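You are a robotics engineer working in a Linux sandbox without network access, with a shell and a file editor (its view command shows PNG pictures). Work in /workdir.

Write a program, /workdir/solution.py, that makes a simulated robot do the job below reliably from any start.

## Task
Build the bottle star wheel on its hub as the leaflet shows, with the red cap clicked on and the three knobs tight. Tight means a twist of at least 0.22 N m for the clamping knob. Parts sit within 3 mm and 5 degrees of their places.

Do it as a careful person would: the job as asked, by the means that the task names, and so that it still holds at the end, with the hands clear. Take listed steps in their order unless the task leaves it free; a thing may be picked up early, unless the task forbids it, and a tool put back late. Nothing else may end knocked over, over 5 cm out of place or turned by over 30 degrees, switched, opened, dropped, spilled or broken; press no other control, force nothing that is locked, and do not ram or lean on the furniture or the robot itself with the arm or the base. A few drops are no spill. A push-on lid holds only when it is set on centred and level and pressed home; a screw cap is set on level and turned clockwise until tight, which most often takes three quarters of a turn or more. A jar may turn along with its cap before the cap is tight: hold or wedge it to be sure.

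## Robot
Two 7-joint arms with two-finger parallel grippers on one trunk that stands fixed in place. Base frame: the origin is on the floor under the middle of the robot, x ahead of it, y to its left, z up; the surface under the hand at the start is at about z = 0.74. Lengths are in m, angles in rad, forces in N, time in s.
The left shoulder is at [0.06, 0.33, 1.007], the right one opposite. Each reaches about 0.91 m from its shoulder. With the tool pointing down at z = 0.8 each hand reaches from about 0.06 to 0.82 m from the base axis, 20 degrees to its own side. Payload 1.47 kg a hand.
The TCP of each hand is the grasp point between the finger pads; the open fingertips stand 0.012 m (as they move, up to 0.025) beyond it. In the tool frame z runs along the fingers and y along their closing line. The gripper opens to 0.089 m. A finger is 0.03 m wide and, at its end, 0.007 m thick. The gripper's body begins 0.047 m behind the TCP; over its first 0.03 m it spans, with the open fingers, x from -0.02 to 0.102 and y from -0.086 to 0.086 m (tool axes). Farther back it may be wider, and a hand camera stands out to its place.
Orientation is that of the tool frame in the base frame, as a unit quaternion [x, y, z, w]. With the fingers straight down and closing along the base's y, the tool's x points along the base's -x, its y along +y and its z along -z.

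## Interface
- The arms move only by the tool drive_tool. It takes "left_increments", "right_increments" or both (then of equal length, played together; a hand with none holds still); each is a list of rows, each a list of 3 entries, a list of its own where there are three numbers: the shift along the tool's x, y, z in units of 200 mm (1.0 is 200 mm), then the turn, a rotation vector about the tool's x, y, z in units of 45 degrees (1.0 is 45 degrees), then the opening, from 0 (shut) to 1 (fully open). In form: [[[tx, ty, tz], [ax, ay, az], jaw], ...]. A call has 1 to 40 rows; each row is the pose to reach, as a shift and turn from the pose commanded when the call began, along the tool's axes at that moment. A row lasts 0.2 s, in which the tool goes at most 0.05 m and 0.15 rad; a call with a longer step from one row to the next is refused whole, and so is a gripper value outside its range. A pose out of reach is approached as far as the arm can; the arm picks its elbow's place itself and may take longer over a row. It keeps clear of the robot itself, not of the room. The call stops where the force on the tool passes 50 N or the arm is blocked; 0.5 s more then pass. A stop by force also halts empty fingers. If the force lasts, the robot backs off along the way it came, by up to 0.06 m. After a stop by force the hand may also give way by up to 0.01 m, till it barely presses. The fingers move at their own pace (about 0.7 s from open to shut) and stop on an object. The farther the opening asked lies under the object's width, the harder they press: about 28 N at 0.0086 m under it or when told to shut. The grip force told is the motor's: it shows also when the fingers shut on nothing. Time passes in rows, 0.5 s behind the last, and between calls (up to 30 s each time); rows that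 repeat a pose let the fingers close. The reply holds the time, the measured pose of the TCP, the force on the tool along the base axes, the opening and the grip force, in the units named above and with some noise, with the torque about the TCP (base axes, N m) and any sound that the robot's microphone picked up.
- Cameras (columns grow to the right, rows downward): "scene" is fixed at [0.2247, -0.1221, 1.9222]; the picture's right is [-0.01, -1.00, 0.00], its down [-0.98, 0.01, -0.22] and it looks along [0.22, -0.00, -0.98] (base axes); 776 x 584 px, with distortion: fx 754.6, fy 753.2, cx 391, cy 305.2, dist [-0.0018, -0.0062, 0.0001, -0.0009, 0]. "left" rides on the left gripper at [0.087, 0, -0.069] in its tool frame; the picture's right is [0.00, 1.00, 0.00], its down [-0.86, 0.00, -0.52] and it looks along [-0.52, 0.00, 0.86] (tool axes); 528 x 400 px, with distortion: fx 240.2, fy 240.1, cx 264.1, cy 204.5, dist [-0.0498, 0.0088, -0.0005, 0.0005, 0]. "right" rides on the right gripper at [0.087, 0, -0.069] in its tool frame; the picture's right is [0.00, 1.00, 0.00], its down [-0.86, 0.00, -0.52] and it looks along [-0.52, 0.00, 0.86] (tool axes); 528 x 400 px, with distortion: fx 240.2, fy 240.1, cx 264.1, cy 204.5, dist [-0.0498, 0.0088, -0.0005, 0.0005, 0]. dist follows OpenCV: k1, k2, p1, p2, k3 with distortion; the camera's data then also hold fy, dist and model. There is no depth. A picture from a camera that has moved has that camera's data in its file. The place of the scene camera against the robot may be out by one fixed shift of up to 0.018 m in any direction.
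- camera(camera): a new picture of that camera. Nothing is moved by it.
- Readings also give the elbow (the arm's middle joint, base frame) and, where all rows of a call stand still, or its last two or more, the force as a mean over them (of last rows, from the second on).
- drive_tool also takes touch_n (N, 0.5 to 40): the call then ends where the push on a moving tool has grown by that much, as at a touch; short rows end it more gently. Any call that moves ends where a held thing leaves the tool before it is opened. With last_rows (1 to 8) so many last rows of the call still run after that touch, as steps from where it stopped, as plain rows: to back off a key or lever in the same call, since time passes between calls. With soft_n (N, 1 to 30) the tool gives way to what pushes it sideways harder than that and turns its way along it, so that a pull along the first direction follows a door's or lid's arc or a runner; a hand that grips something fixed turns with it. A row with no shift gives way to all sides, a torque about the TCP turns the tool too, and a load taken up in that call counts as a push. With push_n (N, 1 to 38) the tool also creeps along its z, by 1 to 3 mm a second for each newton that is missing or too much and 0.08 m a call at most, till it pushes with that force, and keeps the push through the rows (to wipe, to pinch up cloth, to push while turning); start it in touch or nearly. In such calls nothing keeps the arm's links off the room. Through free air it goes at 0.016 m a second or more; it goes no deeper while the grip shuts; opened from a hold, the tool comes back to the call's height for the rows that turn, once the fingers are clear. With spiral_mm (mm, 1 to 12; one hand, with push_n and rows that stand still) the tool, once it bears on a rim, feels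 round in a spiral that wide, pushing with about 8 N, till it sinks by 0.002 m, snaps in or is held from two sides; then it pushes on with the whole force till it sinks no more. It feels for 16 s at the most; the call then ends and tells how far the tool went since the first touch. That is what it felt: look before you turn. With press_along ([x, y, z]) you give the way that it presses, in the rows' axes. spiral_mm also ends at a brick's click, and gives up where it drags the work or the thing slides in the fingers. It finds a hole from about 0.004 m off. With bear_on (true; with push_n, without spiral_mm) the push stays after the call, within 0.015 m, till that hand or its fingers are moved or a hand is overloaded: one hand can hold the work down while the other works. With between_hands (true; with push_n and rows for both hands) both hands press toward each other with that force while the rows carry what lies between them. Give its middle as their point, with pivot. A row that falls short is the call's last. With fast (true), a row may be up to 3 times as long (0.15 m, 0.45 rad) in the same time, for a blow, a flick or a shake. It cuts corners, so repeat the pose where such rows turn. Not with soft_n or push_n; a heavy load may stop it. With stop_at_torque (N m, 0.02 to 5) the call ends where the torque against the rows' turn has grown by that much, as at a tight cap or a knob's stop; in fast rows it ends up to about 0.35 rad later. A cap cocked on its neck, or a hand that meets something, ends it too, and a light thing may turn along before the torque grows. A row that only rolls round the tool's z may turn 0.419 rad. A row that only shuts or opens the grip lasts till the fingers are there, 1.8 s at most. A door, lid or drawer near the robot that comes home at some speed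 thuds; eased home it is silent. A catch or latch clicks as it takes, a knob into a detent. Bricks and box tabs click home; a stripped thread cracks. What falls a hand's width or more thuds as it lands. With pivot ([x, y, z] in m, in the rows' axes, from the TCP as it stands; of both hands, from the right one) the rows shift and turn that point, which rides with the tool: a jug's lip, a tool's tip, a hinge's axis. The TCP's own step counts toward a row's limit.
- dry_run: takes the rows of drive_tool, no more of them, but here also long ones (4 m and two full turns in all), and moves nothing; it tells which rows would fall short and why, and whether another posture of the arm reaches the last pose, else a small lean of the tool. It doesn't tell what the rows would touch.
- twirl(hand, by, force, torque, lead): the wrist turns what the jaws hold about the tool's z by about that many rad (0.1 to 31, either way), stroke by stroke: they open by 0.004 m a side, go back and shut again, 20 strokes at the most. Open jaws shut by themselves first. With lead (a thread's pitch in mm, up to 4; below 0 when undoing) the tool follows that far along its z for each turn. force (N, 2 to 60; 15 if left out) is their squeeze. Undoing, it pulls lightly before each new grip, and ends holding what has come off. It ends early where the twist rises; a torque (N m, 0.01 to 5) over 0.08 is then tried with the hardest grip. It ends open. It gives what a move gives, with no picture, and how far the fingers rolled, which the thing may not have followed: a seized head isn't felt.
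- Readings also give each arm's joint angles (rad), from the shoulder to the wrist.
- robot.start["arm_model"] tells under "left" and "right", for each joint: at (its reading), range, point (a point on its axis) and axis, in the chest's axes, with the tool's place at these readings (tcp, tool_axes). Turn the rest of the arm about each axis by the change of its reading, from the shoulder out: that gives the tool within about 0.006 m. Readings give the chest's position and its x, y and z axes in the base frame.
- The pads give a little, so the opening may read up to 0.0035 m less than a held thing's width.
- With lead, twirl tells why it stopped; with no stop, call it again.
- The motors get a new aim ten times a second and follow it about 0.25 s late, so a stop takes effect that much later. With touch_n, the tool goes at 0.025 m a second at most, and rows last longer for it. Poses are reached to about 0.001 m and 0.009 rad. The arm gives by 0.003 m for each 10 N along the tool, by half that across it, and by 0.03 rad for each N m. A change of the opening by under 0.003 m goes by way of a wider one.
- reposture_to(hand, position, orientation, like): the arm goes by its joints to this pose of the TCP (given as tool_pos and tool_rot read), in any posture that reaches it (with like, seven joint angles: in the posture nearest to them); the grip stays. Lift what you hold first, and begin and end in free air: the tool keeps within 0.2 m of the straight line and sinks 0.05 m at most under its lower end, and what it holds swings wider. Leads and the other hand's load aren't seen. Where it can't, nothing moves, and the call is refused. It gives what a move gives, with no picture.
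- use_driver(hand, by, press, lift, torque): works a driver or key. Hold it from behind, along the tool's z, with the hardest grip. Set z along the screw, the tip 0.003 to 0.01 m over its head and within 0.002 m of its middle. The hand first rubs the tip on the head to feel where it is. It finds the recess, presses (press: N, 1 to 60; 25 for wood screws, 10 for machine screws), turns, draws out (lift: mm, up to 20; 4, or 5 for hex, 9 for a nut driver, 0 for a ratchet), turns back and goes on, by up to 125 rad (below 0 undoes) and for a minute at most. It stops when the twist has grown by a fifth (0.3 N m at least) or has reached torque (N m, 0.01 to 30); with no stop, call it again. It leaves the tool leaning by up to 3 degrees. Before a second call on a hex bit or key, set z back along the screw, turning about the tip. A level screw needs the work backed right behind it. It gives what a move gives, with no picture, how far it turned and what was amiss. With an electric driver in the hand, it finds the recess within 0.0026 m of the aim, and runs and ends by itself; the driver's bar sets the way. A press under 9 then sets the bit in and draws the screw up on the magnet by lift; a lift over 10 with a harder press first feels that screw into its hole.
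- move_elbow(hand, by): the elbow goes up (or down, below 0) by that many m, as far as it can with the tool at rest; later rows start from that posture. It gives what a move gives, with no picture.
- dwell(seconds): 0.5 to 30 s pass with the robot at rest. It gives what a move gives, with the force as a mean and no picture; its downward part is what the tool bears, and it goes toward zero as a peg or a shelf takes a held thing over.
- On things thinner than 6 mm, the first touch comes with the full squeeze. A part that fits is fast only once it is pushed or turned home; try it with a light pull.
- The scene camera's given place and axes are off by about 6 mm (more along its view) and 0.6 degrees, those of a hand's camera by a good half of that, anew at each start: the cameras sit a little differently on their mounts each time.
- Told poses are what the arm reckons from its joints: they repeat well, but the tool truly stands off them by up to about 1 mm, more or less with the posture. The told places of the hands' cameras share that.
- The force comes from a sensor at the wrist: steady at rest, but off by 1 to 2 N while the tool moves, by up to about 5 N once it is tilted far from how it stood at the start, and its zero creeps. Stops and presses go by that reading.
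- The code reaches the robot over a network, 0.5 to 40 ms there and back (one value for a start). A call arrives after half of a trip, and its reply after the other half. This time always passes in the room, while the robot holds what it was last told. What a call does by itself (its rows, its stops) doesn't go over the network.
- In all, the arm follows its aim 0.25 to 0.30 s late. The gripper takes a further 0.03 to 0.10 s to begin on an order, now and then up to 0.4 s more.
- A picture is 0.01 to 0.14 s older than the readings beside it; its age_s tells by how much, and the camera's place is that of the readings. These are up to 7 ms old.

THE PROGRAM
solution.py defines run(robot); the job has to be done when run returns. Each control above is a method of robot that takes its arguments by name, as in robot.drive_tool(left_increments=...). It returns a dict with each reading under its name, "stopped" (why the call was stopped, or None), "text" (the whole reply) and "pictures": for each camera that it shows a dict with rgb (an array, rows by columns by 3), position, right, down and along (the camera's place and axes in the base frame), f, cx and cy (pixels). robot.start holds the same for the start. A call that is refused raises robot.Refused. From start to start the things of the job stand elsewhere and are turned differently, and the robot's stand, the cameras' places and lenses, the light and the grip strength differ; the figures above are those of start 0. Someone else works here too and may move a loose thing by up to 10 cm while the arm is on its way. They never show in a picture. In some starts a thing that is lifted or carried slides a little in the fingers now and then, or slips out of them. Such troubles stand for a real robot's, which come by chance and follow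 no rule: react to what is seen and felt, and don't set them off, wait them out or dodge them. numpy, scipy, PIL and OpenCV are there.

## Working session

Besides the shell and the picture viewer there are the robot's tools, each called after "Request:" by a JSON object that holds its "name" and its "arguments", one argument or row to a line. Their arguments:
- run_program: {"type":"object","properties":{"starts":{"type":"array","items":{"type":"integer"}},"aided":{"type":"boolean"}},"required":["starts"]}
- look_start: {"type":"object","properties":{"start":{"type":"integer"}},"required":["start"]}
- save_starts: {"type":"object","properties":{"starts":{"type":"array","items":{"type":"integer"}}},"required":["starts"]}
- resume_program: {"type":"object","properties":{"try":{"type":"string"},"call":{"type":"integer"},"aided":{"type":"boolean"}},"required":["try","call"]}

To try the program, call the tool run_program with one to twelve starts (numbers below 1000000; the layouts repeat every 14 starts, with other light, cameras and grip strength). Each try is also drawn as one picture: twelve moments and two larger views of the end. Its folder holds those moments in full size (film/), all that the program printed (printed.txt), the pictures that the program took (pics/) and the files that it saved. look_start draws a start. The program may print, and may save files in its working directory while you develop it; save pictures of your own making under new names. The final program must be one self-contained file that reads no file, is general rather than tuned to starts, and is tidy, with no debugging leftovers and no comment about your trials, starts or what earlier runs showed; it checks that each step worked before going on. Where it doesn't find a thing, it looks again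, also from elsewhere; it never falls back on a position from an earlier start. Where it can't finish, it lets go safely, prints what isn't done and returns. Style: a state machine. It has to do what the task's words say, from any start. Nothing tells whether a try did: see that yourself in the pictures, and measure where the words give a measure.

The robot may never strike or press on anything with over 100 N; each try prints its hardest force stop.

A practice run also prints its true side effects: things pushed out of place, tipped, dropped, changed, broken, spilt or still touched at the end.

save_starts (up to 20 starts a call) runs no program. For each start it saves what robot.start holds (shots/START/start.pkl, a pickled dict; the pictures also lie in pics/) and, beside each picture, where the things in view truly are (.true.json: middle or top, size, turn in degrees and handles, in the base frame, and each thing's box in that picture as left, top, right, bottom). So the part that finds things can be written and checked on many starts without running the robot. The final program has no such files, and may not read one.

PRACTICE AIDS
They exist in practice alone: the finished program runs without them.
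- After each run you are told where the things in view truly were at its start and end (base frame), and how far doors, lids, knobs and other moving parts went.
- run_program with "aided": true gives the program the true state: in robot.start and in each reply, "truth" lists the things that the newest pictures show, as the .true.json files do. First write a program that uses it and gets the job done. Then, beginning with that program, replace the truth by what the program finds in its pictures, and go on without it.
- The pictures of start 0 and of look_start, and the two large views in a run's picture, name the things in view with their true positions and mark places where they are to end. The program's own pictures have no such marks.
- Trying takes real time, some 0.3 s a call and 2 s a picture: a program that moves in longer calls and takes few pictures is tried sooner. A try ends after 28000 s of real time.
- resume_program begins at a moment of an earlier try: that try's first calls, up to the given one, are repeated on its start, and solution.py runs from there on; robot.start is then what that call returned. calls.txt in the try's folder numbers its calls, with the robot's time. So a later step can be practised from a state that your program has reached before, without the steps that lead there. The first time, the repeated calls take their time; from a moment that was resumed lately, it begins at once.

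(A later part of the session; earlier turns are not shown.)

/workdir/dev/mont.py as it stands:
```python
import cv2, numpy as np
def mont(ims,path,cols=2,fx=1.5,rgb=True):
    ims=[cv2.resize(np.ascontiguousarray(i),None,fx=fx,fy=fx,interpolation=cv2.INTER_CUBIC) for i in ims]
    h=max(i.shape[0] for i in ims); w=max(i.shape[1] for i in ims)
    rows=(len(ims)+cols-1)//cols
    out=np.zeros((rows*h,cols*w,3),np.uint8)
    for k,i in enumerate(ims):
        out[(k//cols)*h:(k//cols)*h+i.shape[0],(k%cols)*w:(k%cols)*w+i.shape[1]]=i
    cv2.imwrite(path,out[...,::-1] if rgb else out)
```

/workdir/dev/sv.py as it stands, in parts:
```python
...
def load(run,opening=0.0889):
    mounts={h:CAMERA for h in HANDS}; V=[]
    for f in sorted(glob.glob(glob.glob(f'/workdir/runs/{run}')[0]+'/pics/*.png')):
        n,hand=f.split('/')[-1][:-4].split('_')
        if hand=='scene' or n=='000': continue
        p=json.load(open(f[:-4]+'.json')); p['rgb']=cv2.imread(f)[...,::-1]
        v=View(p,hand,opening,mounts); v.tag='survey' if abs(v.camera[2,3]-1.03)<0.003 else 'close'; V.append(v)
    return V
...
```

```bash
cd /workdir; cat dev/src/30_arm.py; cat dev/mk.sh dev/par.sh dev/ld.py
```

```text
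# ---------------------------------------------------------------- the arms

FULL_OPEN = 0.0889
LIMIT_MARGIN = 0.12


class Arm:
    """One arm: its kinematics, its latest readings and its moves."""

    def __init__(self, rig, hand):
        self.rig, self.hand = rig, hand
        start = rig.robot.start
        model = start["arm_model"][hand]
        chest = frame(start["chest position"], np.array(start["chest axes"]).T)
        self.zero = np.array(model["at"])
        self.limits = np.array(model["range"]) + [LIMIT_MARGIN, -LIMIT_MARGIN]
        self.pivots = apply(chest, model["point"])
        self.axes = unit(model["axis"]) @ chest[:3, :3].T
        axes = Rotation.from_matrix(np.array(model["tool_axes"]).T).as_matrix()
        self.tool_at_zero = chest @ frame(model["tcp"], axes)
        self.shoulder = self.pivots[0]
        self.side = 1 if hand == "left" else -1
        self.jaw = 1.0
        self.aim = None

    def reading(self, name):
        return np.array(self.rig.readings[f"{self.hand}_{name}"])

    @property
    def pose(self):
        return frame(self.reading("tool_pos"), Rotation.from_quat(self.reading("tool_rot")).as_matrix())

    @property
    def joints(self):
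        return self.reading("joint angles")

    @property
    def opening(self):
        return float(self.reading("opening"))

    def forward(self, joints):
        """The tool's pose, and a point on and the direction of each joint's axis."""
        turn, shift, pivots, axes = np.eye(3), np.zeros(3), [], []
        for pivot, axis, angle in zip(self.pivots, self.axes, joints - self.zero):
            pivots.append(turn @ pivot + shift)
            axes.append(turn @ axis)
            turn = turn @ turned(axis * angle)
            shift = pivots[-1] - turn @ pivot
        return frame(shift, turn) @ self.tool_at_zero, np.array(pivots), np.array(axes)

    def _step(self, joints, goal, pull=0.0):
        """One damped least-squares step toward the goal; pull raises the elbow."""
        pose, pivots, axes = self.forward(joints)
        jacobian = np.vstack([np.cross(axes, pose[:3, 3] - pivots).T, 0.3 * axes.T])
        error = twist_to(pose, goal) * [1, 1, 1, 0.3, 0.3, 0.3]
        wish = np.zeros(7)
        wish[2] = -pull * joints[2]
        solved = np.linalg.solve(jacobian @ jacobian.T + 1e-4 * np.eye(6), error - jacobian @ wish)
        step = wish + jacobian.T @ solved
        return joints + step / max(1, np.abs(step).max() / 0.5), np.linalg.norm(error)

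    def _allowed(self, joints):
        return bool(np.all((joints > self.limits[:, 0]) & (joints < self.limits[:, 1])) and joints[3] > 0.45)

    def posture(self, goal):
        """Joint angles that reach the goal with the elbow up, or None."""
        wrist = goal[:3, 3] - 0.247 * goal[:3, 2] - self.shoulder
        if np.linalg.norm(wrist) > 0.72:
            return None
        joints = np.array([np.arctan2(wrist[1], wrist[0]) * self.axes[0, 2], 0.2, 0, 1.8, 0, 1.4, 0])
        pose, _, axes = self.forward(joints)
        level = turned(np.cross(goal[:3, 2], pose[:3, 2])) @ goal[:3, 0]
        joints[6] = np.arctan2(np.cross(pose[:3, 0], level) @ axes[6], pose[:3, 0] @ level)
        for count in range(40):
            joints, error = self._step(joints, goal, 0.7 if count < 20 else 0)
            if error < 2e-4 and (abs(joints[2]) < 0.1 or count >= 20):
                joints[6] = wrapped(joints[6])
                return joints if self._allowed(joints) else None
        return None

    def follow(self, joints, path):
        """The joint angles along a path of poses, or None if the arm cannot keep to it."""
        trail = []
        for goal in path:
            before = joints
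            for _ in range(3):
                joints, error = self._step(joints, goal)
            if error > 0.003 or np.abs(joints - before).max() > 0.6 or not self._allowed(joints):
                return None
            trail.append(joints)
        return trail

    def drive(self, path, jaw=None, **options):
        """Runs through the poses; gives the reason if the robot stopped on the way."""
        if jaw is not None:
            self.jaw = float(np.clip(jaw / FULL_OPEN, 0, 1))
        for first in range(0, len(path), 40):
            chunk = path[first:first + 40]
            steps = [inverse(self.aim) @ pose for pose in chunk]
            rows = [[(s[:3, 3] / 0.2).tolist(), (turn_of(s[:3, :3]) / (45 * DEG)).tolist(), self.jaw] for s in steps]
            stopped = self.rig.call("drive_tool", **{f"{self.hand}_increments": rows}, **options)
            miss = twist_to(chunk[-1], self.pose)
            if stopped or np.linalg.norm(miss[:3]) > 0.004 or np.linalg.norm(miss[3:]) > 0.03:
                self.aim = self.pose
                return stopped or "short"
            self.aim = nudged(chunk[-1], 0.25 * miss)
        return None

    def slide(self, goal, step=0.02, turn=0.1, rest=0, **options):
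        return self.drive(line(self.aim, goal, step, turn) + [goal] * rest, **options)

    def settle(self, goal, within=0.3 * MM):
        """The joints move in small steps, so aim again until the tool stands where it should."""
        for _ in range(5):
            self.slide(goal, 0.01, 0.05, rest=1)
            miss = twist_to(self.pose, goal)
            if np.linalg.norm(miss[:2]) < within and np.linalg.norm(miss[3:]) < 0.007:
                break
            self.aim = nudged(self.aim, -0.3 * miss)

    def set_jaws(self, opening):
        self.drive([self.aim], jaw=opening)

    def look(self):
        return self.rig.look(self)


def line(start, goal, step, turn, spins=0):
    """Poses on the straight way to the goal, with so many extra full turns about the vertical."""
    change = Rotation.from_matrix(goal[:3, :3] @ start[:3, :3].T).as_quat()
    yaw = wrapped(2 * np.arctan2(change[2], change[3]))
    swing = turn_of(turned(-yaw * UP) @ goal[:3, :3] @ start[:3, :3].T)
    yaw += 2 * np.pi * spins
    shift = goal[:3, 3] - start[:3, 3]
    count = int(np.ceil(max(np.linalg.norm(shift) / step, np.hypot(yaw, np.linalg.norm(swing)) / turn, 1)))
    return [frame(start[:3, 3] + share * shift, turned(share * yaw * UP) @ turned(share * swing) @ start[:3, :3])
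            for share in np.arange(1, count + 1) / count]


class Rig:
    """The robot: its calls, its latest readings, its arms and their cameras."""

    def __init__(self, robot):
        self.robot = robot
        self.readings = robot.start
        self.mounts = {hand: CAMERA for hand in HANDS}
        self.arms = [Arm(self, hand) for hand in HANDS]
        for arm in self.arms:
            arm.aim = arm.pose

    def call(self, control, **arguments):
        self.readings = getattr(self.robot, control)(**arguments)
        return self.readings["stopped"]

    def look(self, arm):
        picture = self.robot.camera(camera=arm.hand)["pictures"][arm.hand]
        return View(picture, arm.hand, arm.opening, self.mounts)
#!/bin/bash
cd /workdir; cat dev/src/*.py "$@" > solution.py; python3 -m py_compile solution.py && echo built $(wc -l < solution.py)
#!/bin/bash
export OMP_NUM_THREADS=1 OPENBLAS_NUM_THREADS=1; cd /workdir
python3 $1 0 2 4 6 8 10 12 > /tmp/o1 2>&1 & python3 $1 1 3 5 7 9 11 13 > /tmp/o2 2>&1; wait; cat /tmp/o1 /tmp/o2 | tr -s ' '
import glob,pickle,sys,time,json
for _f in sorted(glob.glob('/workdir/dev/src/*.py')): exec(compile(open(_f).read(),_f,'exec'))
sys.path.insert(0,'/workdir/dev')
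from mont import mont
np.set_printoptions(precision=2,suppress=True,linewidth=180)
def overlay(view,items,zoom=4,half=60,others=(),centre=None,flip=False):
    c=view.project(apply(items[0][1],items[0][0].middle)) if centre is None else np.array(centre)
    x0,y0=np.round(c-half).astype(int)
    im=cv2.warpAffine(view.rgb,np.array([[zoom,0,-x0*zoom],[0,zoom,-y0*zoom]],float),(int(2*half*zoom),int(2*half*zoom)),flags=cv2.INTER_CUBIC)
    for sh,T in items:
        o=Outline(sh,T,view,others,2); r,w=o.match(T,1.5)
        for p,ww in zip(o.pixels,w):
            cv2.circle(im,tuple(np.round((p-[x0,y0])*zoom).astype(int)),1,(0,255,255) if ww>0.4 else (255,0,255),-1)
    return im[::-1,::-1] if flip else im
def show(T): return np.r_[T[:3,3]*1000,np.degrees([heading(T),lean(T)])]
def shots(run):
    out=[]
    for s in pickle.load(open(glob.glob(f'/workdir/runs/{run}*/shots.pkl')[0],'rb')):
        C=s['tool']@CAMERA
        v=View(dict(right=C[:3,0],down=C[:3,1],along=C[:3,2],position=C[:3,3],f=s['focal'][0],fy=s['focal'][1],cx=s['centre'][0],cy=s['centre'][1],dist=s['lens'],rgb=s['rgb']),s['hand'],s['opening'],{s['hand']:s['mount']})
        v.tag=s['tag']; out.append(v)
    return out
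def rectify(v,x0,x1,y0,y1,z,mmpx=0.5,grid=0.01):
    xs=np.arange(x1,x0,-mmpx*MM); ys=np.arange(y1,y0,-mmpx*MM)
    P=np.stack(np.broadcast_arrays(xs[:,None],ys[None,:],z),-1); px=v.project(P).astype(np.float32)
    im=cv2.remap(v.rgb,px,None,cv2.INTER_CUBIC)
    if grid:
        for x in np.arange(np.ceil(x0/grid),x1/grid)*grid:
            for y in np.arange(np.ceil(y0/grid),y1/grid)*grid:
                big=abs(x/0.05-round(x/0.05))<1e-6 and abs(y/0.05-round(y/0.05))<1e-6
                cv2.circle(im,(int(round((y1-y)/mmpx/MM)),int(round((x1-x)/mmpx/MM))),2 if big else 0,(0,255,255) if big else (0,0,255),-1)
    return im
```

```bash
cd /workdir; cat dev/src/40_plan.py
```

```text
# ---------------------------------------------------------------- room for the hand

MARGINS = (1, 2, 3, 5, 8)     # mm that the hand keeps off things when it grips or lets go
TRAVEL_MARGIN = 25            # mm that it keeps off them on its way
JAW_GAP = 0.005               # between each open finger and the part


@lru_cache(maxsize=None)
def gripper_points(millimetres):
    """Points all over the hand at this opening, close together on the fingers."""
    points = []
    for box in gripper_boxes(millimetres * MM):
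        spacing = 4 * MM if box[2] > -0.02 else 8 * MM if box[2] > -0.1 else 16 * MM
        steps = [np.linspace(-1, 1, int(2 * half / spacing) + 2) for half in box[3:]]
        grid = np.stack(np.meshgrid(*steps), -1).reshape(-1, 3)
        points.append(box[:3] + grid[np.abs(grid).max(1) == 1] * box[3:])
    return np.vstack(points)


def hand_points(*openings):
    return np.vstack([gripper_points(round(opening / MM)) for opening in openings])


class Room:
    """The heights that the hand has to stay above, grown sideways by several margins."""

    def __init__(self, things, wall):
        heights = relief(things) / MM
        heights = np.where(heights > 0, np.minimum(heights + 1.5, 255), 0).astype(np.uint8)
        heights |= cv2.resize(np.uint8(wall) * 255, heights.shape[::-1], interpolation=cv2.INTER_NEAREST)
        self.grown = {margin: cv2.dilate(heights, round_brush(margin)) for margin in (0, *MARGINS)}
        self.grown[TRAVEL_MARGIN] = cv2.dilate(heights, np.ones((2 * TRAVEL_MARGIN,) * 2))

    def lack(self, points, margin):
        """How far the points have to rise to be clear; below zero if they are."""
        return (TABLE_Z + MM * self.grown[margin][cells(points, MM)] - points[..., 2]).max(-1)

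    def clearance(self, points):
        """The widest margin that the points keep, 0 if they would touch something."""
        points = points[points[:, 2] < TABLE_Z + 0.26]
        return next((margin for margin in MARGINS[::-1] if self.lack(points, margin) <= 0), 0)

    def height(self, pose, points, floor=0.06):
        """The height of the tool at which these points of it travel safely."""
        points = apply(pose, points[::3])
        return pose[2, 3] + max(self.lack(points, TRAVEL_MARGIN), TABLE_Z + floor - points[:, 2].min()) + 0.02

    def route(self, arm, start, joints, goal, points, floor=0.06, step=0.04, turn=0.13):
        """A way up, across and down to the goal that the arm can follow, and its joints there."""
        for spins in (0, 1, -1):
            across = [start] + line(start, goal, step, turn, spins)
            heights = np.array([max(pose[2, 3], self.height(pose, points, floor)) for pose in across])
            apart = np.abs(np.arange(len(across)) - np.arange(len(across))[:, None])
            heights = (heights - 0.018 * np.maximum(apart - 1, 0)).max(1)
            across = [shifted(pose, UP * (height - pose[2, 3])) for pose, height in zip(across, heights)]
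            path = (line(start, across[0], 0.025, turn) + across[:1]) * bool(heights[0] > start[2, 3] + 0.005)
            path += across[1:] + line(across[-1], goal, 0.025, turn) * bool(heights[-1] > goal[2, 3])
            trail = arm.follow(joints, path)
            if trail:
                return path, trail[-1]
        return None, None


# ---------------------------------------------------------------- grips

class Pinch:
    """Two opposite places where a shape can be squeezed, in mm and degrees.

    The fingers close across width along one of the azimuths (any, if None), on a patch
    of this breadth round the centre between two heights.  In a grip for fitting the
    part, the tool is along its axis with the fingertips at the height tip.
    """

    def __init__(self, width, heights, tip=None, azimuths=None, centre=(0, 0), breadth=0):
        self.width, self.tip, self.azimuths = width * MM, tip, azimuths
        self.centre = np.r_[centre, 0] * MM
        self.patch = np.array(list(product(np.linspace(-breadth / 2, breadth / 2, 3), np.arange(*heights, 1.0)))) * MM

    def frames(self, pose):
        """Frames on the part whose y is a closing line, for the part at this pose."""
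        level = np.degrees(np.arctan2(pose[2, 1], pose[2, 0])) + 90 if abs(pose[2, 2]) < 0.99 else -np.degrees(heading(pose))
        return [upright(self.centre, (azimuth - 90) * DEG) for azimuth in self.azimuths or level + np.arange(0, 360, 15)]


PINCHES = {SPACER: [Pinch(20, (1, 30), 18)],
           PAD: [Pinch(7.5, (55, 70), 57.5, (0, 180), (6.05, 0), 24), Pinch(25.4, (3, 70), 57.5, (90, 270), (6.05, 0), 7),
                 Pinch(20.3, (3, 54), None, (0, 180), (-0.35, 0), 15)],
           DISC: [Pinch(39.5, (7, 20), 11)],
           CAP: [Pinch(29.6, (1, 16), 5)],
           WASHER: [Pinch(21.6, (0, 3), -0.7), Pinch(21.6, (0, 3), 0.4)],
           KNOB: [Pinch(30, (28, 41), 31, range(30, 360, 60)), Pinch(33, (28, 41)), Pinch(15.6, (1, 27))]}
RIGHTINGS = [(0,), (90, -90), (180,)]     # leans at which a part may be set down, the best first


class Plan:
    """A move of a thing by an arm; hold is the tool's pose on the thing, seat is where it is fitted."""

    def __init__(self, arm, thing, hold, width, goal, seat=None, droop=0.0):
        self.arm, self.thing, self.hold, self.width = arm, thing, hold, width
        self.goal, self.seat, self.droop = goal, seat, droop

    @property
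    def opening(self):
        return self.width + 2 * JAW_GAP

    def points(self):
        """The hand and its load, along the tool's axes."""
        return np.vstack([hand_points(self.width), apply(inverse(self.hold), self.thing.shape.skin)])


def slides_off(shape, pose, hold, width):
    """Whether the fingers squeeze nothing but the pinch, and open ones pass the part straight up."""
    shut, parted = (apply(hold, hand_points(opening)[::2]) for opening in (width + 2 * MM, width + 2 * JAW_GAP))
    rising = parted + np.arange(0, 2 * shape.reach, 5 * MM)[:, None, None] * pose[2, :3]
    near = [points[np.linalg.norm(points - shape.middle, axis=-1) < shape.reach + 2 * MM] for points in (shut, rising)]
    return shape.distance(near[0]).min(initial=1) > -0.6 * MM and shape.distance(near[1]).min(initial=1) > 1.2 * MM


def fitting_grips(thing):
    for pinch in PINCHES[thing.shape]:
        if pinch.tip is not None:
            for base in pinch.frames(thing.pose):
                yield base @ frame(UP * (pinch.tip * MM + fingertip(pinch.width))) @ about("y", np.pi), pinch


def turning_grips(thing, room, leans):
    """Grips from which the thing can be set down at one of these leans: score, hold, width, axes."""
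    offsets = np.array(list(product(np.arange(-40, 41, 2), np.arange(-70, 71, 2)))) * MM
    for pinch in PINCHES[thing.shape]:
        tips = np.array(list(product((-0.0155, 0, 0.0155), (-1, 1), (0, 1, 2), (0, -0.011, -0.03))))
        tips = np.c_[tips[:, 0], tips[:, 1] * (pinch.width / 2 + tips[:, 2] * (JAW_GAP + 0.007) / 2), tips[:, 3]]
        for base, slant, rest in product(pinch.frames(thing.pose), np.arange(-180, 180, 15), leans):
            tool = about("y", np.pi + slant * DEG)
            source = thing.pose @ base @ tool
            tilts = np.degrees(np.arctan2(source[2, 0], -source[2, 2])), wrapped(slant + rest, 360)
            if abs(source[2, 1]) > 0.3 or not all(-47 < tilt < 62 for tilt in tilts):
                continue
            patch = pinch.patch @ tool[np.ix_((0, 2), (0, 2))] - offsets[:, None]
            covered = (np.abs(patch[..., 0]) < 0.014) & (patch[..., 1] < -0.5 * MM) & (patch[..., 1] > -0.03)
            length = covered.sum(1) / 3
            usable = np.flatnonzero(length >= min(7, len(pinch.patch) / 3 - 1))
            fingers = tips + np.insert(offsets[usable], 1, 0, 1)[:, None]
            axes = (about("y", rest * DEG) @ inverse(base))[:3, :3]
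            landed = thing.shape.resting(axes, np.zeros(2), 0) @ base @ tool
            free = (room.lack(apply(source, fingers), 2) < -1.5 * MM) & (apply(landed, fingers)[..., 2].min(1) > 2 * MM)
            if free.any():
                usable = usable[free]
                middle = (patch[usable] * covered[usable, :, None]).sum(1) / covered[usable].sum(1)[:, None]
                scores = np.minimum(length[usable], 16) - 150 * np.linalg.norm(middle + (0, 0.01), axis=1)
                side, deep = offsets[usable[scores.argmax()]]
                hold = base @ tool @ frame((side, 0, deep - fingertip(pinch.width)))
                yield scores.max() - 0.002 * np.sum((np.array(tilts) - 5) ** 2), hold, pinch.width, axes


# ---------------------------------------------------------------- handling a star plate

# A plate is held by the tip of one arm, where it would swivel if it were carried level.
# So it is tipped up as it is lifted, laid on the far stud, and levelled on that.
PLATE_WIDTH = 0.028
HINGE = frame((0.103, 0, 0.006))
STUD_TOP = 0.112


def drooped(angle):
    return HINGE @ about("y", -angle) @ inverse(HINGE)


def tipping(room, pose, hold, droop):
    """The tool's way from the grip until the plate hangs clear, even if it swivels."""
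    path, rise = [], 0.0
    for angle in np.arange(3, 67, 3) * DEG:
        skin = apply(pose @ drooped(angle), PLATE.skin)
        rise = max(rise, room.lack(skin, 0) + 2 * MM, apply(pose, PLATE.skin)[:, 2].min() - skin[:, 2].min())
        path.append(shifted(pose @ drooped(min(angle, droop)) @ hold, UP * rise))
    return path


def levelling(level, hold, droop, swivel):
    """The tool's way while the plate, hanging at droop + swivel, is levelled on the far stud."""
    path = []
    for share in np.linspace(1, 0, int((droop + swivel) / (3 * DEG)) + 2):
        angle = share * (droop + swivel)
        hinge = (-0.042, 0, 0) + apply(about("y", -angle), (0.145 + 0.025 * np.sin(angle), 0, 0.006))
        path.append(level @ frame(hinge - HINGE[:3, 3]) @ drooped(share * droop) @ hold)
    return path


def hanging_points(hold, droop):
    plates = [apply(inverse(hold) @ drooped(angle * DEG - droop), PLATE.skin) for angle in (droop / DEG, 45, 66)]
    return np.vstack([hand_points(PLATE_WIDTH), *plates])


# ---------------------------------------------------------------- choosing the next move

class Seat:
    """Where a part belongs; it meets its guide at the height entry and is let go at the height drop."""

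    def __init__(self, shape, base, offset, entry, drop):
        self.shape, self.base, self.offset, self.entry, self.drop = shape, base, offset, entry * MM, drop * MM

    @property
    def pose(self):
        return self.base.pose @ self.offset

    def turns(self):
        return np.arange(self.shape.fold or 24) * 2 * np.pi / (self.shape.fold or 24)


class Planner:
    """Plans on what is known of the table."""

    def __init__(self, arms, things, wall, bare):
        self.arms, self.things, self.wall, self.bare = arms, things, wall, bare
        self.hub = next(thing for thing in things if thing.shape is HUB)
        self.rooms = {}

    def room(self, without=None):
        if without not in self.rooms:
            self.rooms[without] = Room([thing for thing in self.things if thing is not without], self.wall)
        return self.rooms[without]

    def covered(self, thing):
        others = [other for other in self.things if other.loose and other is not thing
                  and np.linalg.norm(other.middle - thing.middle) < other.shape.reach + thing.shape.reach]
        top = thing.middle + 0.85 * (thing.skin - thing.middle)
        return bool(others) and (TABLE_Z + relief(others)[cells(top, MM)] - top[:, 2]).max() > 8 * MM

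    def next_move(self, seats):
        """The fitting of a part if one can be fitted, else a move that makes way for that."""
        shape = seats[0].shape
        loose = sorted((thing for thing in self.things if thing.loose),
                       key=lambda thing: np.linalg.norm(thing.middle - self.hub.middle))
        parts = [thing for thing in loose if thing.shape is shape]
        small = [thing for thing in loose if thing.shape is not PLATE]
        if shape is PLATE:
            under = [thing for thing in small if np.linalg.norm((thing.middle - self.hub.middle)[:2])
                     < (0.135 if lean(thing.pose) < 30 * DEG else 0.16)]
            plans = map(self.setting_down, under) if under else (self.laying(thing, seats[0]) for thing in parts)
        else:
            parts.sort(key=lambda thing: self.arms[0].posture(tool_down(thing.middle, np.pi / 2 * self.arms[0].side)) is None)
            plans = (self.fitting(thing, seats) for thing in parts)
        in_way = [other for other in small if other not in parts and other.moves < 2
                  and any(other.shape.distance(apply(inverse(other.pose), part.skin)).min() < 0.06 for part in parts)]
        for attempts in (plans, (self.setting_down(thing) for thing in parts if shape is not PLATE), map(self.setting_down, in_way)):
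            for plan in filter(None, attempts):
                return plan
        raise Trouble(f"no way to fit a {shape.name}")

    def fitting(self, thing, seats):
        if lean(thing.pose) > 30 * DEG or self.covered(thing):
            return None
        room, options = self.room(thing), []
        for hold, pinch in fitting_grips(thing):
            points = hand_points(pinch.width, pinch.width + 2 * JAW_GAP)
            source = room.clearance(apply(thing.pose @ hold, points))
            if source < 2 or not slides_off(thing.shape, thing.pose, hold, pinch.width):
                continue
            for number, seat in enumerate(seats):
                for turn in seat.turns()[::1 if thing.shape.fold else 2]:
                    goal = seat.pose @ upright(UP * seat.drop, turn)
                    target = room.clearance(apply(goal @ hold, points))
                    swing = abs(wrapped(heading(goal @ hold) - heading(thing.pose @ hold)))
                    score = min(source, 5) + min(target, 5) + (source + target) / 8 - 0.4 * swing
                    score -= 2 * PINCHES[thing.shape].index(pinch) + 0.5 * number
                    if target >= 1:
                        options.append((score, hold, pinch.width, goal, seat))
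        options.sort(key=lambda option: -option[0])
        for arm in self.arms:
            reaches = lru_cache(None)(lambda key: arm.posture(np.frombuffer(key).reshape(4, 4)) is not None)
            for _, hold, width, goal, seat in options:
                poses = thing.pose @ hold, goal @ hold, shifted(goal @ hold, UP * (seat.entry + 0.04))
                if all(reaches(np.round(pose, 4).tobytes()) for pose in poses):
                    return Plan(arm, thing, hold, width, goal, seat)
        return None

    def free_spots(self, thing):
        """Clear places on the table within reach of the arm that is nearest the hub, the handiest first."""
        grid = centres(Finder.CELL)
        free = self.bare & (self.room(thing).grown[2][cells(grid, MM)] == 0)
        space = cv2.distanceTransform(np.uint8(free), cv2.DIST_L2, 5)[::6, ::6].ravel() * Finder.CELL
        spots = grid[::6, ::6].reshape(-1, 2)
        away = np.linalg.norm(spots - self.hub.middle[:2], axis=1)
        shoulder = min((arm.shoulder for arm in self.arms), key=lambda point: np.linalg.norm(point - self.hub.middle))
        good = ((space > thing.shape.reach + 0.008) & (away > 0.15 + thing.shape.reach)
                & (np.linalg.norm(spots - shoulder[:2], axis=1) < 0.65))
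        cost = away + 0.5 * np.linalg.norm(spots - thing.middle[:2], axis=1) - 5 * np.minimum(space, 0.05)
        return spots[good][np.argsort(cost[good])]

    def landing(self, arm, thing, hold, width, axes):
        """A pose on a free spot at which the arm can set the thing down and grip it anew, or None."""
        room, holds = self.room(thing), [(hold, width)]
        landed = Thing(thing.shape, thing.shape.resting(axes, AREA.mean(0), TABLE_Z))
        if axes[2, 2] < 0.9:
            grips = sorted(turning_grips(landed, Room([], self.wall & False), RIGHTINGS[int(axes[2, 2] < -0.9)]),
                           key=lambda grip: -grip[0])
            holds += islice(((grip[1], grip[2]) for grip in grips if slides_off(thing.shape, landed.pose, *grip[1:3])), 1)
        points = np.vstack([apply(grip, hand_points(size, size + 2 * JAW_GAP)) for grip, size in holds])
        facing = heading(thing.pose @ hold) - heading(landed.pose @ hold)
        for spot in self.free_spots(thing)[:360:3]:
            for turn in (0, 30, -30, 60, -60, 90, -90, 120, -120, 150, -150, 180):
                goal = thing.shape.resting(about("z", facing + turn * DEG)[:3, :3] @ axes, spot, TABLE_Z)
                if room.lack(apply(shifted(goal, UP * MM), points), 8) <= 0 and all(
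                        arm.posture(shifted(goal @ grip, UP * rise)) is not None for grip, _ in holds for rise in (0, 0.12)):
                    return goal
        return None

    def setting_down(self, thing):
        """A move to a free spot that leaves the thing upright, or at least no worse than it is."""
        if self.covered(thing) or thing.moves > 5:
            return None
        room = self.room(thing)
        for leans in RIGHTINGS[:1 + round(lean(thing.pose) / (90 * DEG))]:
            grips = sorted(turning_grips(thing, room, leans), key=lambda grip: -grip[0])
            for least in (3, 2):
                usable = ((hold, width, axes) for _, hold, width, axes in grips
                          if room.clearance(apply(thing.pose @ hold, hand_points(width, width + 2 * JAW_GAP))) >= least
                          and slides_off(thing.shape, thing.pose, hold, width)
                          and slides_off(thing.shape, frame(axes=axes), hold, width))
                for (hold, width, axes), arm in product(islice(usable, 30), self.arms):
                    if all(arm.posture(shifted(thing.pose @ hold, UP * rise)) is not None for rise in (0, 0.1)):
                        goal = self.landing(arm, thing, hold, width, axes)
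                        if goal is not None:
                            return Plan(arm, thing, hold, width, goal)
        return None

    def laying(self, thing, seat):
        """The fitting of a plate, tipped as far as an arm can manage."""
        room, points = self.room(thing), hand_points(PLATE_WIDTH, PLATE_WIDTH + 2 * JAW_GAP)
        for droop, flip, arm in product(np.radians((55, 45, 30, 15, 0)), (0, np.pi), self.arms):
            options = []
            for tip, side, deep in product(np.radians(range(0, 360, 60)), np.radians((60, 180, 300)), (-0.001, 0.002, 0.007)):
                hold = frame((0.111, 0, fingertip(PLATE_WIDTH) - deep)) @ about("y", np.pi) @ about("z", flip)
                source, goal = thing.pose @ about("z", tip), seat.pose @ about("z", side)
                drop = max(seat.drop, room.lack(apply(goal @ hold, points), 2))
                clear = room.clearance(apply(source @ hold, points))
                if (clear >= 2 or deep < 0 and room.lack(apply(source @ hold, points), 2) < 2 * MM) and drop < 0.01:
                    cost = abs(wrapped(heading(goal) - heading(source))) - 0.3 * clear
                    cost += 300 * abs(deep - (0.002 if droop > 40 * DEG else 0.007))
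                    options.append((cost, source, shifted(goal, UP * drop), hold))
            for _, source, goal, hold in sorted(options, key=lambda option: option[0]):
                if self.can_lay(arm, room, source, goal, hold, droop):
                    thing.pose = source
                    return Plan(arm, thing, hold, PLATE_WIDTH, goal, seat, droop)
        return None

    def can_lay(self, arm, room, source, goal, hold, droop):
        level = shifted(goal, UP * (self.hub.pose[2, 3] + STUD_TOP - goal[2, 3]))
        up, down = tipping(room, source, hold, droop), levelling(level, hold, droop, 60 * DEG - droop)
        joints = arm.posture(source @ hold)
        if joints is None or any(arm.posture(pose) is None for pose in (goal @ hold, up[-1], down[0])):
            return False
        if room.clearance(np.vstack([apply(shifted(pose, UP * 3 * MM), hand_points(PLATE_WIDTH)) for pose in up[::3] + down[::3]])) < 1:
            return False
        trail = arm.follow(joints, up)
        joints = trail and room.route(arm, up[-1], trail[-1], down[0], hanging_points(hold, droop), 0)[1]
        return joints is not None and arm.follow(joints, down + line(down[-1], goal @ hold, 0.02, 0.1)) is not None


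def stages(hub, fitted):
    """Yields the seats of each step of the leaflet in turn."""
    def on_studs(shape, height, drop):
        return [Seat(shape, hub, frame(np.r_[stud, height] * MM), STUD_TOP / MM - height, drop) for stud in STUDS]

    def on_post(shape, height, entry, drop):
        return [Seat(shape, hub, frame(UP * height * MM), entry - height, drop)]

    yield on_post(PLATE, 35, 112, 1)
    yield on_studs(SPACER, 47, 0.5)
    yield on_post(PLATE, 77, 112, 1)
    plate = [thing for thing in fitted if thing.shape is PLATE][-1]
    yield [Seat(PAD, plate, about("z", angle * DEG) @ frame((0.0699, 0, -0.042)), 54, 0.5) for angle in range(30, 360, 60)]
    yield on_post(DISC, 89, 112, 0.5)
    yield on_post(CAP, 110, 120, 0)
    yield on_studs(WASHER, 95, 2.5)
    yield on_studs(KNOB, 97.6, 0)
```

```bash
cd /workdir; cat dev/simplan.py dev/det.py dev/sv.py; cat dev/tb.py; cat dev/t4.py
```

```text
exec(open('/workdir/dev/det.py').read())
class FakeRobot:
    def __init__(s,L): s.start=pickle.load(open(f'/workdir/shots/{L}/start.pkl','rb'))
def bare_of(F,top):
    spots=np.array([t.middle[:2] for t in F.known]); hull=np.zeros(top.shape,np.uint8)
    cv2.fillConvexPoly(hull,cv2.convexHull(np.stack(cells(spots,F.CELL)[::-1],1).astype(np.int32)),1)
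    return top&(hull>0)
def simulate(L,things,top,wall,bare,verbose=True):
    rig=Rig(FakeRobot(L)); hub=[t for t in things if t.shape is HUB][0]; fitted=[]; arms=rig.arms[::-1]; out=[]
    for seats in stages(hub,fitted):
        while seats:
            if not any(t.loose and t.shape is seats[0].shape for t in things): out.append('MISSING '+seats[0].shape.name); break
            t0=time.time()
            if seats[0].shape is PLATE and sum(t.shape is PLATE for t in things)==1: return
            try: plan=Planner(arms,things,wall,bare).next_move(seats)
            except Trouble as e: out.append('FAIL '+str(e)+str([show(t.pose).round() for t in things if t.loose and t.shape is seats[0].shape])); pickle.dump(([(t.shape.name,t.pose,t.loose) for t in things],wall,bare),open(f"/tmp/fail{L}.pkl","wb")); print(L,out[-3:]); return
            t=plan.thing; arms=sorted(arms,key=lambda a:a is not plan.arm)
            tl=lambda T:'%.0f'%np.degrees(np.arctan2(T[2,0],-T[2,2]))
            d=f'{plan.arm.hand[0].upper()}:{t.shape.name.split()[-1]}'
            if t.shape is PLATE: d+='(D%.0f psi%.0f%s)'%(plan.droop/DEG,heading(plan.goal)/DEG,' out' if plan.hold[0,0]>0 else '')
            elif not plan.seat: d+='[%.0f>%.0f w%.0f tilt %s>%s to %s]'%(lean(t.pose)/DEG,lean(plan.goal)/DEG,plan.width/MM,tl(t.pose@plan.hold),tl(plan.goal@plan.hold),(plan.goal[:2,3]*100).round().astype(int))
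            elif t.shape is PAD: d+='%.0f'%(plan.width/MM)
            if time.time()-t0>4: d+='<%.0fs>'%(time.time()-t0)
            out.append(d)
            if plan.seat: t.pose=shifted(plan.goal,-UP*(plan.goal[2,3]-plan.seat.pose[2,3])); t.loose=False; fitted.append(t); seats.remove(plan.seat)
            else: t.pose=plan.goal; t.moves+=1
    print(L," ".join(o for o in out if "(" in o or "FAIL" in o or "MISS" in o or "<" in o),len(out),flush=True)
if __name__=='__main__':
  for L in map(int,sys.argv[1:]):
    V,S=prepared(L); things=allof(L)
    for t in things: t.loose=t.shape not in FIXTURES
    F=Finder(S,things); top,wall=F.ground([t for t in things if t.shape is HUB][0].pose[:3,3])
    simulate(L,things,top,wall,bare_of(F,top))
exec(open('/workdir/dev/sv.py').read())
def prepared(L):
    """survey views with mounts calibrated as far as the data set allows"""
    import os
    V=load(RUNS[L]); S=[v for v in V if v.tag=='survey']; m=V[0].mounts; f=f'/workdir/dev/cache/m{L}.pkl'
    if os.path.exists(f): m.update(pickle.load(open(f,'rb'))); return V,S
    plates=[t for t in truth(L) if t['name']=='star plate']
    for hand,sg in (('left',1),('right',-1)):
        t=max(plates,key=lambda t:sg*t['centre'][1]); c=np.array(t['centre'])
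        vs=best_views([v for v in V if v.hand==hand],c,[],9)
        P,a=max((fit(PLATE,upright(c-[0,0,.006],t['yaw']*DEG+k*30*DEG),vs,reaches=(12,8,4,2)) for k in (0,1)),key=lambda e:e[1])
        P,a=calibrate(PLATE,P,vs); d=c-apply(P,PLATE.middle)
        if not any(v.tag=='close' for v in vs): m[hand]=shifted(m[hand],vs[0].tool[:3,:3].T@d)
        print(L,hand,len(vs),'%.2f'%a,d*1e3)
    os.makedirs('/workdir/dev/cache',exist_ok=True); pickle.dump(dict(m),open(f,'wb')); return V,S
SHAPES={s.name:s for s in (HUB,RAIL,TRAY,RISER,PLATE,DISC,PAD,CAP,WASHER,SPACER,KNOB)}
NAMES={'pad':'pocket pad','washer':'brass washer','knob':'clamping knob'}
def versus(L,t):
    c=[x for x in truth(L) if x['name']==NAMES.get(t.shape.name,t.shape.name)]
    if not c: return ''
    x=min(c,key=lambda x:np.linalg.norm(x['centre']-t.middle)); d=(t.middle-x['centre'])*1e3
    if np.linalg.norm(d)>40: return '(no truth)'
    dy=wrapped(heading(t.pose)-x['yaw']*DEG)/DEG if t.shape is PAD and x['tilt']<5 else 0
    bad=np.linalg.norm(d)>4 or abs(dy)>8 or abs(x['tilt']-lean(t.pose)/DEG)>8
    return f"err {d.round(1)} yaw {dy:.0f} tilt {x['tilt']}"+(' BAD' if bad else '')
def run_large(L,S):
    F=Finder(S,[]); out=[]
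    for sh in (PLATE,PLATE,DISC,HUB,RAIL,TRAY,RISER,RISER):
        P,m=F.large(sh); out.append(f'{sh.name[-5:]} {np.round(show(P)).astype(int) if m>0.3 else ""} {m:.2f}')
        if m>0.3: F.explain(Thing(sh,P))
    pickle.dump([(t.shape.name,t.pose) for t in F.known],open(f'/workdir/dev/cache/large{L}.pkl','wb')); return out
def large(L): return [Thing(SHAPES[n],p) for n,p in pickle.load(open(f'/workdir/dev/cache/large{L}.pkl','rb'))]
def allof(L): return [Thing(SHAPES[n],p) for n,p in pickle.load(open(f'/workdir/dev/cache/all{L}.pkl','rb'))]
def strip(S,point,things=(),n=4,zoom=3,half=36):
    ims=[overlay(v,[(t.shape,t.pose) for t in things],zoom,half,centre=v.project(np.array(point))) for v in best_views(S,np.array(point),[],n)]
    return np.hstack(ims+[np.zeros((2*half*zoom,2*half*zoom,3),np.uint8)]*(n-len(ims)))
exec(open('/workdir/dev/ld.py').read())
def load(run,opening=0.0889):
    mounts={h:CAMERA for h in HANDS}; V=[]
    for f in sorted(glob.glob(glob.glob(f'/workdir/runs/{run}')[0]+'/pics/*.png')):
        n,hand=f.split('/')[-1][:-4].split('_')
        if hand=='scene' or n=='000': continue
        p=json.load(open(f[:-4]+'.json')); p['rgb']=cv2.imread(f)[...,::-1]
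        v=View(p,hand,opening,mounts); v.tag='survey' if abs(v.camera[2,3]-1.03)<0.003 else 'close'; V.append(v)
    return V
def truth(layout):
    out=[]
    for f in glob.glob(f'/workdir/shots/{layout}/pics/*.true.json'):
        for x in json.load(open(f))['things']:
            if not any(y['name']==x['name'] and np.linalg.norm(np.subtract(y['centre'],x['centre']))<0.004 for y in out): out.append(x)
    return out
RUNS={0:'011_start14',1:'011_start15',**{k:f'014_start{k+14}' for k in range(2,14)}}

import pickle
np.set_printoptions(precision=2,suppress=True,linewidth=180)
def show(T): return np.r_[T[:3,3]*1000,np.degrees([heading(T),lean(T)])]
SHOTS=[]
def shot(arm,tag=''):
    v=arm.look(); SHOTS.append(dict(tag=tag,hand=v.hand,opening=v.opening,tool=v.tool,rgb=v.rgb,focal=v.focal,centre=v.centre,lens=v.lens,mount=v.mounts[v.hand])); return v
def st(arm,tag,why=None):
    r=arm.rig.readings; extra=[l[:150] for l in r['text'].split('\n') if not l.startswith(('left','right','clock','chest','stop'))]; why=why and why[:70]
    print(tag,'t',r['clock'],show(arm.pose)[:3],'F',arm.reading('contact_force'),'Tq',arm.reading('wrist_torque'),'op',arm.opening,arm.reading('grasp_force'),why,extra)
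def go(arm,goal,z=1.0,step=0.035,turn=0.13):
    a=arm.aim; up=shifted(a,UP*max(0,z-a[2,3])); ov=shifted(goal,UP*max(0,z-goal[2,3]))
    for spins in (0,1,-1):
        p=line(a,up,step,turn)+line(up,ov,step,turn,spins)+line(ov,goal,step,turn)
        if arm.follow(arm.joints,p) is not None: break
    else:
        print('no follow',show(goal)); p=line(a,up,step,turn)+line(up,ov,step,turn)+line(ov,goal,step,turn)
    w=arm.drive(p+[goal]); 
    if w: st(arm,'go',w)
def lookpose(target,dist,yaw=0,tilt=0):
    T=tool_down((0,0,0),yaw*DEG,tilt*DEG); C=T@CAMERA
    return shifted(T,np.array(target)-C[:3,2]*dist-C[:3,3])
MOUNTS={0:([-2.61,-2.34,3.66,1.1,1.54,-3.04],[0.99,-1.49,-3.66,-1.02,0.19,0.08]),14:([-0.13,-2.48,-1.72,2.22,-0.03,2.45],[5.14,4.44,0.4,-3.22,1.26,0.53])}
def setup(robot,start=0):
    rig=Rig(robot)
    for h,m in zip(HANDS,MOUNTS[start]): rig.mounts[h]=nudged(CAMERA,np.array(m)*1e-3)
    for a in rig.arms: a.jaw=a.opening/FULL_OPEN
    return rig,rig.arms[0],rig.arms[1]
def trav(arm,goal,z=0.93,step=0.045,turn=0.14):
    a=arm.aim; up=shifted(a,UP*max(0,z-a[2,3])); ov=shifted(goal,UP*max(0,z-goal[2,3]))
    for spins in (0,1,-1):
        p=(line(a,up,step,turn) if a[2,3]<z else [])+line(up,ov,step,turn,spins)+(line(ov,goal,step,turn) if goal[2,3]<z else [])
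        if arm.follow(arm.joints,p) is not None:
            w=arm.drive(p+[goal])
            if w: st(arm,'trav',w); raise Trouble(w)
            return True
    q=arm.posture(ov)
    if q is None: print('unreachable',arm.hand,show(goal)); raise Trouble('unreachable')
    print('reposture',arm.hand,show(goal),arm.joints,q)
    arm.slide(up,step)
    arm.rig.call('reposture_to',hand=arm.hand,position=ov[:3,3].tolist(),orientation=Rotation.from_matrix(ov[:3,:3]).as_quat().tolist(),like=q.tolist()); arm.aim=arm.pose
    print('  got',arm.joints); arm.slide(goal,0.04,rest=1); return True
def inhand(arm,shape,G,tag,prior=None,reaches=(14,8,4,2)):
    v=shot(arm,tag); T,a=fit(shape,v.tool@G,[v],prior=prior,reaches=reaches); G2=inverse(v.tool)@T
    print(tag,'inhand change (tool axes)',twist_to(G,G2)*1e3,'agree %.2f'%a,show(T)); return G2
def save(): pickle.dump(SHOTS,open('shots.pkl','wb'))
HUB0=upright((0.5303,-0.1493,0.74))
HINGE=frame((0.103,0,0.006))
def drooped(theta): return HINGE@about('y',-theta)@inverse(HINGE)
def find_droop(arm,H0,tag,thetas):
    v=shot(arm,tag); best=None
    for th in thetas:
        T,a=fit(PLATE,v.tool@H0@drooped(th*DEG),[v],prior=doubt(3,8),reaches=(10,5,2))
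        if best is None or a>best[1]: best=T,a
    T,a=best; H=inverse(v.tool)@T
    print(tag,'droop %.1f'%(lean(T)/DEG),'agree %.2f'%a,'hinge moved',(apply(H,HINGE[:3,3])-apply(H0,HINGE[:3,3]))*1e3,'op',arm.opening,'Fz',arm.reading('contact_force')[2])
    return H,T
def do_plate(arm,A,hub,psi,seat,r=0.111,deep=0.0,ask=0):
    H0=inverse(frame((r,0,fingertip(0.028)-deep))@about('y',np.pi))
    G=A@inverse(H0); print('G',show(G))
    trav(arm,shifted(G,UP*0.06)); arm.set_jaws(0.05); arm.settle(shifted(G,UP*0.02))
    w=arm.slide(G,0.005,touch_n=6); arm.set_jaws(ask); st(arm,'grip',w); assert arm.opening>0.02
    find_droop(arm,H0,'gripped',[0])
    top=upright((G[0,3],G[1,3],1.09),heading(G)+np.pi)@about('y',np.pi)
    w=arm.slide(top,0.012,rest=2); H,T=find_droop(arm,H0,'lifted',range(0,100,12))
    L=hub@upright((0,0,0.112),psi*DEG)
    def at(th):
        s=0.042+0.025*np.sin(th); c=np.array([-0.042,0,0])+about('y',-th)[:3,:3]@np.array([0.103+s,0,0.006])
        return L@frame(c-HINGE[:3,3])@inverse(H0)
    th0=min(lean(T)+15*DEG,80*DEG)
    trav(arm,shifted(at(th0),UP*0.02),1.09,0.02,0.07); H,T=find_droop(arm,H0,'over',range(0,100,12))
    w=arm.drive([at(t) for t in np.linspace(th0,14*DEG,int(th0/DEG/3))],touch_n=8); st(arm,'14deg',w); H,T=find_droop(arm,H0,'14deg',[14])
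    w=arm.drive([at(t) for t in np.linspace(14*DEG,0,8)],touch_n=8); st(arm,'level',w)
    for k in range(3):
        H,T=find_droop(arm,H0,'level',[0]); print('   plate in hub frame',show(inverse(L)@T))
        E=inverse(L)@T; fix=L@inverse(upright((E[0,3],E[1,3],0),heading(E)))@inverse(L)
        if np.linalg.norm(E[:2,3])<0.0004 and abs(heading(E))<0.3*DEG: break
        arm.settle(fix@arm.pose)
    w=arm.slide(shifted(arm.aim,UP*(seat-0.112+0.002)),0.003,touch_n=5); st(arm,'insert',w)
    H,T=find_droop(arm,H0,'in',[0]); print('   plate in hub frame',show(inverse(hub)@T))
    arm.set_jaws(0.05); arm.slide(shifted(arm.aim,UP*0.1)); v=shot(arm,'after'); T,a=fit(PLATE,hub@frame((0,0,seat)),[v],[(HUB,hub)]); print('after',show(inverse(hub)@T),a)
def run(robot):
    import time; t0=time.time()
    rig,L,R=setup(robot,14)
    hub=upright((0.53075,-0.1494,0.7395))
    try:
        vs=[]
        for yaw in (-200,-120):
            trav(R,lookpose((0.547,-0.568,0.755),0.22,yaw,10),0.9); vs.append(shot(R))
        P2,a=fit(PLATE,upright((0.547,-0.568,0.749),92*DEG),vs,reaches=(14,8,4,2)); print(show(P2),a)
        do_plate(R,P2,hub,-60,0.035)
    finally: save(); print('real',time.time()-t0,time.process_time())
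```

View /workdir/start0/pics/000_scene.png

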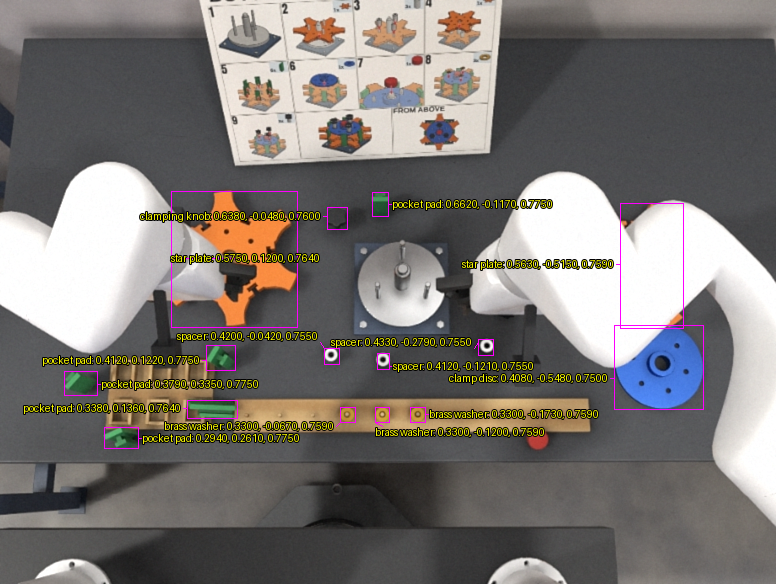

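```bash
cd /workdir; head -12 runs/013*/calls.txt | cut -c1-200; cat runs/013*/printed.txt | cut -c1-260 | head -30; cat dev/t3.py | head -50; python3 -c "
import pickle
s=pickle.load(open('shots/0/start.pkl','rb')); print([k for k in s]); print(s['arm_model']['left']['range'])"
```

```text
1 3.2 s drive_tool
2 9.6 s drive_tool
3 10.8 s drive_tool
4 12.4 s drive_tool
5 13.3 s drive_tool
6 14.3 s drive_tool
7 15.3 s drive_tool
8 17.6 s drive_tool
9 17.7 s camera
10 20.9 s drive_tool
11 20.9 s camera
12 26.4 s drive_tool
[ 548.62 -567.65  749.37   92.43    5.39] 0.8343721998202908
G [ 542.8  -459.14  782.92  -87.57  174.61]
grip t 31.2 [ 542.7 -459.   784. ] F [-1.4  0.2  2.7] Tq [-0.02  0.    0.02] op 0.028 21.1 None []
gripped droop 5.4 agree 0.65 hinge moved [-0.06  0.07  1.72] op 0.028 Fz 2.7
lifted droop 56.4 agree 0.23 hinge moved [-8.5  -0.04 13.44] op 0.028 Fz -2.5
over droop 65.2 agree 0.24 hinge moved [-8.82 -0.52 10.65] op 0.028 Fz -2.2
14deg t 58.3 [ 585.  -244.2  911.4] F [-0.8  2.8 -1.2] Tq [ 0.06  0.04 -0.07] op 0.028 20.2 None []
14deg droop 13.6 agree 0.71 hinge moved [2.74 0.06 7.02] op 0.028 Fz -1.2
level t 60.5 [ 587.6 -248.2  876.1] F [ 1.7 -3.3 -0.4] Tq [ 0.01 -0.03  0.  ] op 0.028 21.2 None []
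level droop 4.9 agree 0.17 hinge moved [ 2.48 -0.57  6.86] op 0.028 Fz -0.4
   plate in hub frame [ 0.59 -0.03  0.86 -0.52  4.9 ]
level droop 4.9 agree 0.16 hinge moved [2.61 0.07 6.71] op 0.028 Fz -0.9
   plate in hub frame [ 0.54 -0.74 -0.76  0.26  4.92]
level droop 4.9 agree 0.19 hinge moved [ 2.75 -0.19  6.57] op 0.028 Fz -0.2
   plate in hub frame [ 0.31 -0.63 -0.85  0.1   4.85]
insert t 77.5 [ 587.7 -248.   858.3] F [-1.5 -1.7 -0.7] Tq [-0.08 -0.05 -0.04] op 0.028 21.2 stopped in row 8 (right hand): the force on the tool changed by as muc []
in droop 2.5 agree 0.16 hinge moved [ 2.24 -0.03  0.51] op 0.028 Fz -0.7
   plate in hub frame [  0.74  -0.78  92.7  -60.22   2.46]
after [-0.17 -0.41 35.05 -0.22  0.21] 0.8166112761112699
real 83.90830898284912 1.428227229
def eyepose(eye,yaw,tilt):
    T=tool_down((0,0,0),yaw*DEG,tilt*DEG); C=T@CAMERA
    return shifted(T,np.array(eye)-C[:3,3])
TRUTH=[]
def grab(arm,tag):
    r=arm.rig.robot.camera(camera=arm.hand); TRUTH.append(r.get('truth'))
    SHOTS.append(dict(tag=tag,hand=arm.hand,opening=arm.opening,picture=r['pictures'][arm.hand],joints=arm.joints))
def run(robot):
    import time
    rig=Rig(robot); L,R=rig.arms
    truth=robot.start['truth']; truth=truth['things'] if isinstance(truth,dict) else truth
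    W=np.array([t['centre'] for t in truth if t['name']=='brass washer']).mean(0); hub=np.array([W[0]+0.2,W[1]-0.03,0.79])
    plates=[np.array(t['centre']) for t in truth if t['name']=='star plate']
    t0=time.time()
    L.jaw=R.jaw=1.0
    for arm,ys in ((L,(0.06,0.17,0.28,0.39,0.50)),(R,(-0.05,-0.16,-0.27,-0.38,-0.49,-0.60,-0.71))):
        for y in ys:
            x=0.40 if round((y-0.06)/0.11)%2==0 else 0.56
            trav(arm,eyepose((x,y,1.03),90*arm.side,25)); grab(arm,'survey')
        P=min(plates,key=lambda p:np.linalg.norm(p-arm.shoulder))
        for yaw,tilt in ((30,15),(100,0),(170,10),(240,0)):
            T=lookpose(P,0.22,yaw*arm.side,tilt)
            if arm.posture(T) is not None and trav(arm,T,0.9): grab(arm,'plate')
        if arm is R:
            for yaw,tilt in ((-240,0),(-130,0),(-20,0)):
                T=lookpose(hub,0.24,yaw,tilt)
                if arm.posture(T) is not None and trav(arm,T,0.9): grab(arm,'hub')
            G=tool_down((hub[0],hub[1],0.865),-20*DEG); trav(R,shifted(G,UP*0.03)); R.set_jaws(0.04); R.slide(shifted(G,UP*0.012)); R.set_jaws(0); print('grip on post',R.opening,R.reading('grasp_force')); R.set_jaws(0.05)
        trav(arm,tool_down((0.3,0.55*arm.side,1.05),120*DEG*arm.side))
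    r=robot.camera(camera='scene'); TRUTH.append(r.get('truth'))
    print('real',time.time()-t0)
    pickle.dump(dict(shots=SHOTS,truth=[truth]+TRUTH,scene=r['pictures']['scene'],hub=hub),open('survey.pkl','wb'))
['stopped', 'text', 'clock', 'left_tool_pos', 'left_tool_rot', 'left_contact_force', 'left_wrist_torque', 'left_opening', 'left_grasp_force', 'left_joint angles', 'left_elbow', 'right_tool_pos', 'right_tool_rot', 'right_contact_force', 'right_wrist_torque', 'right_opening', 'right_grasp_force', 'right_joint angles', 'right_elbow', 'chest position', 'chest axes', 'pictures', 'arm_model']
[[-3.05433, 3.05433], [-2.02458, 2.05949], [-3.05433, 3.05433], [-0.05236, 3.15905], [-3.05433, 3.05433], [-1.65806, 3.10669], [-3.05433, 3.05433]]
```

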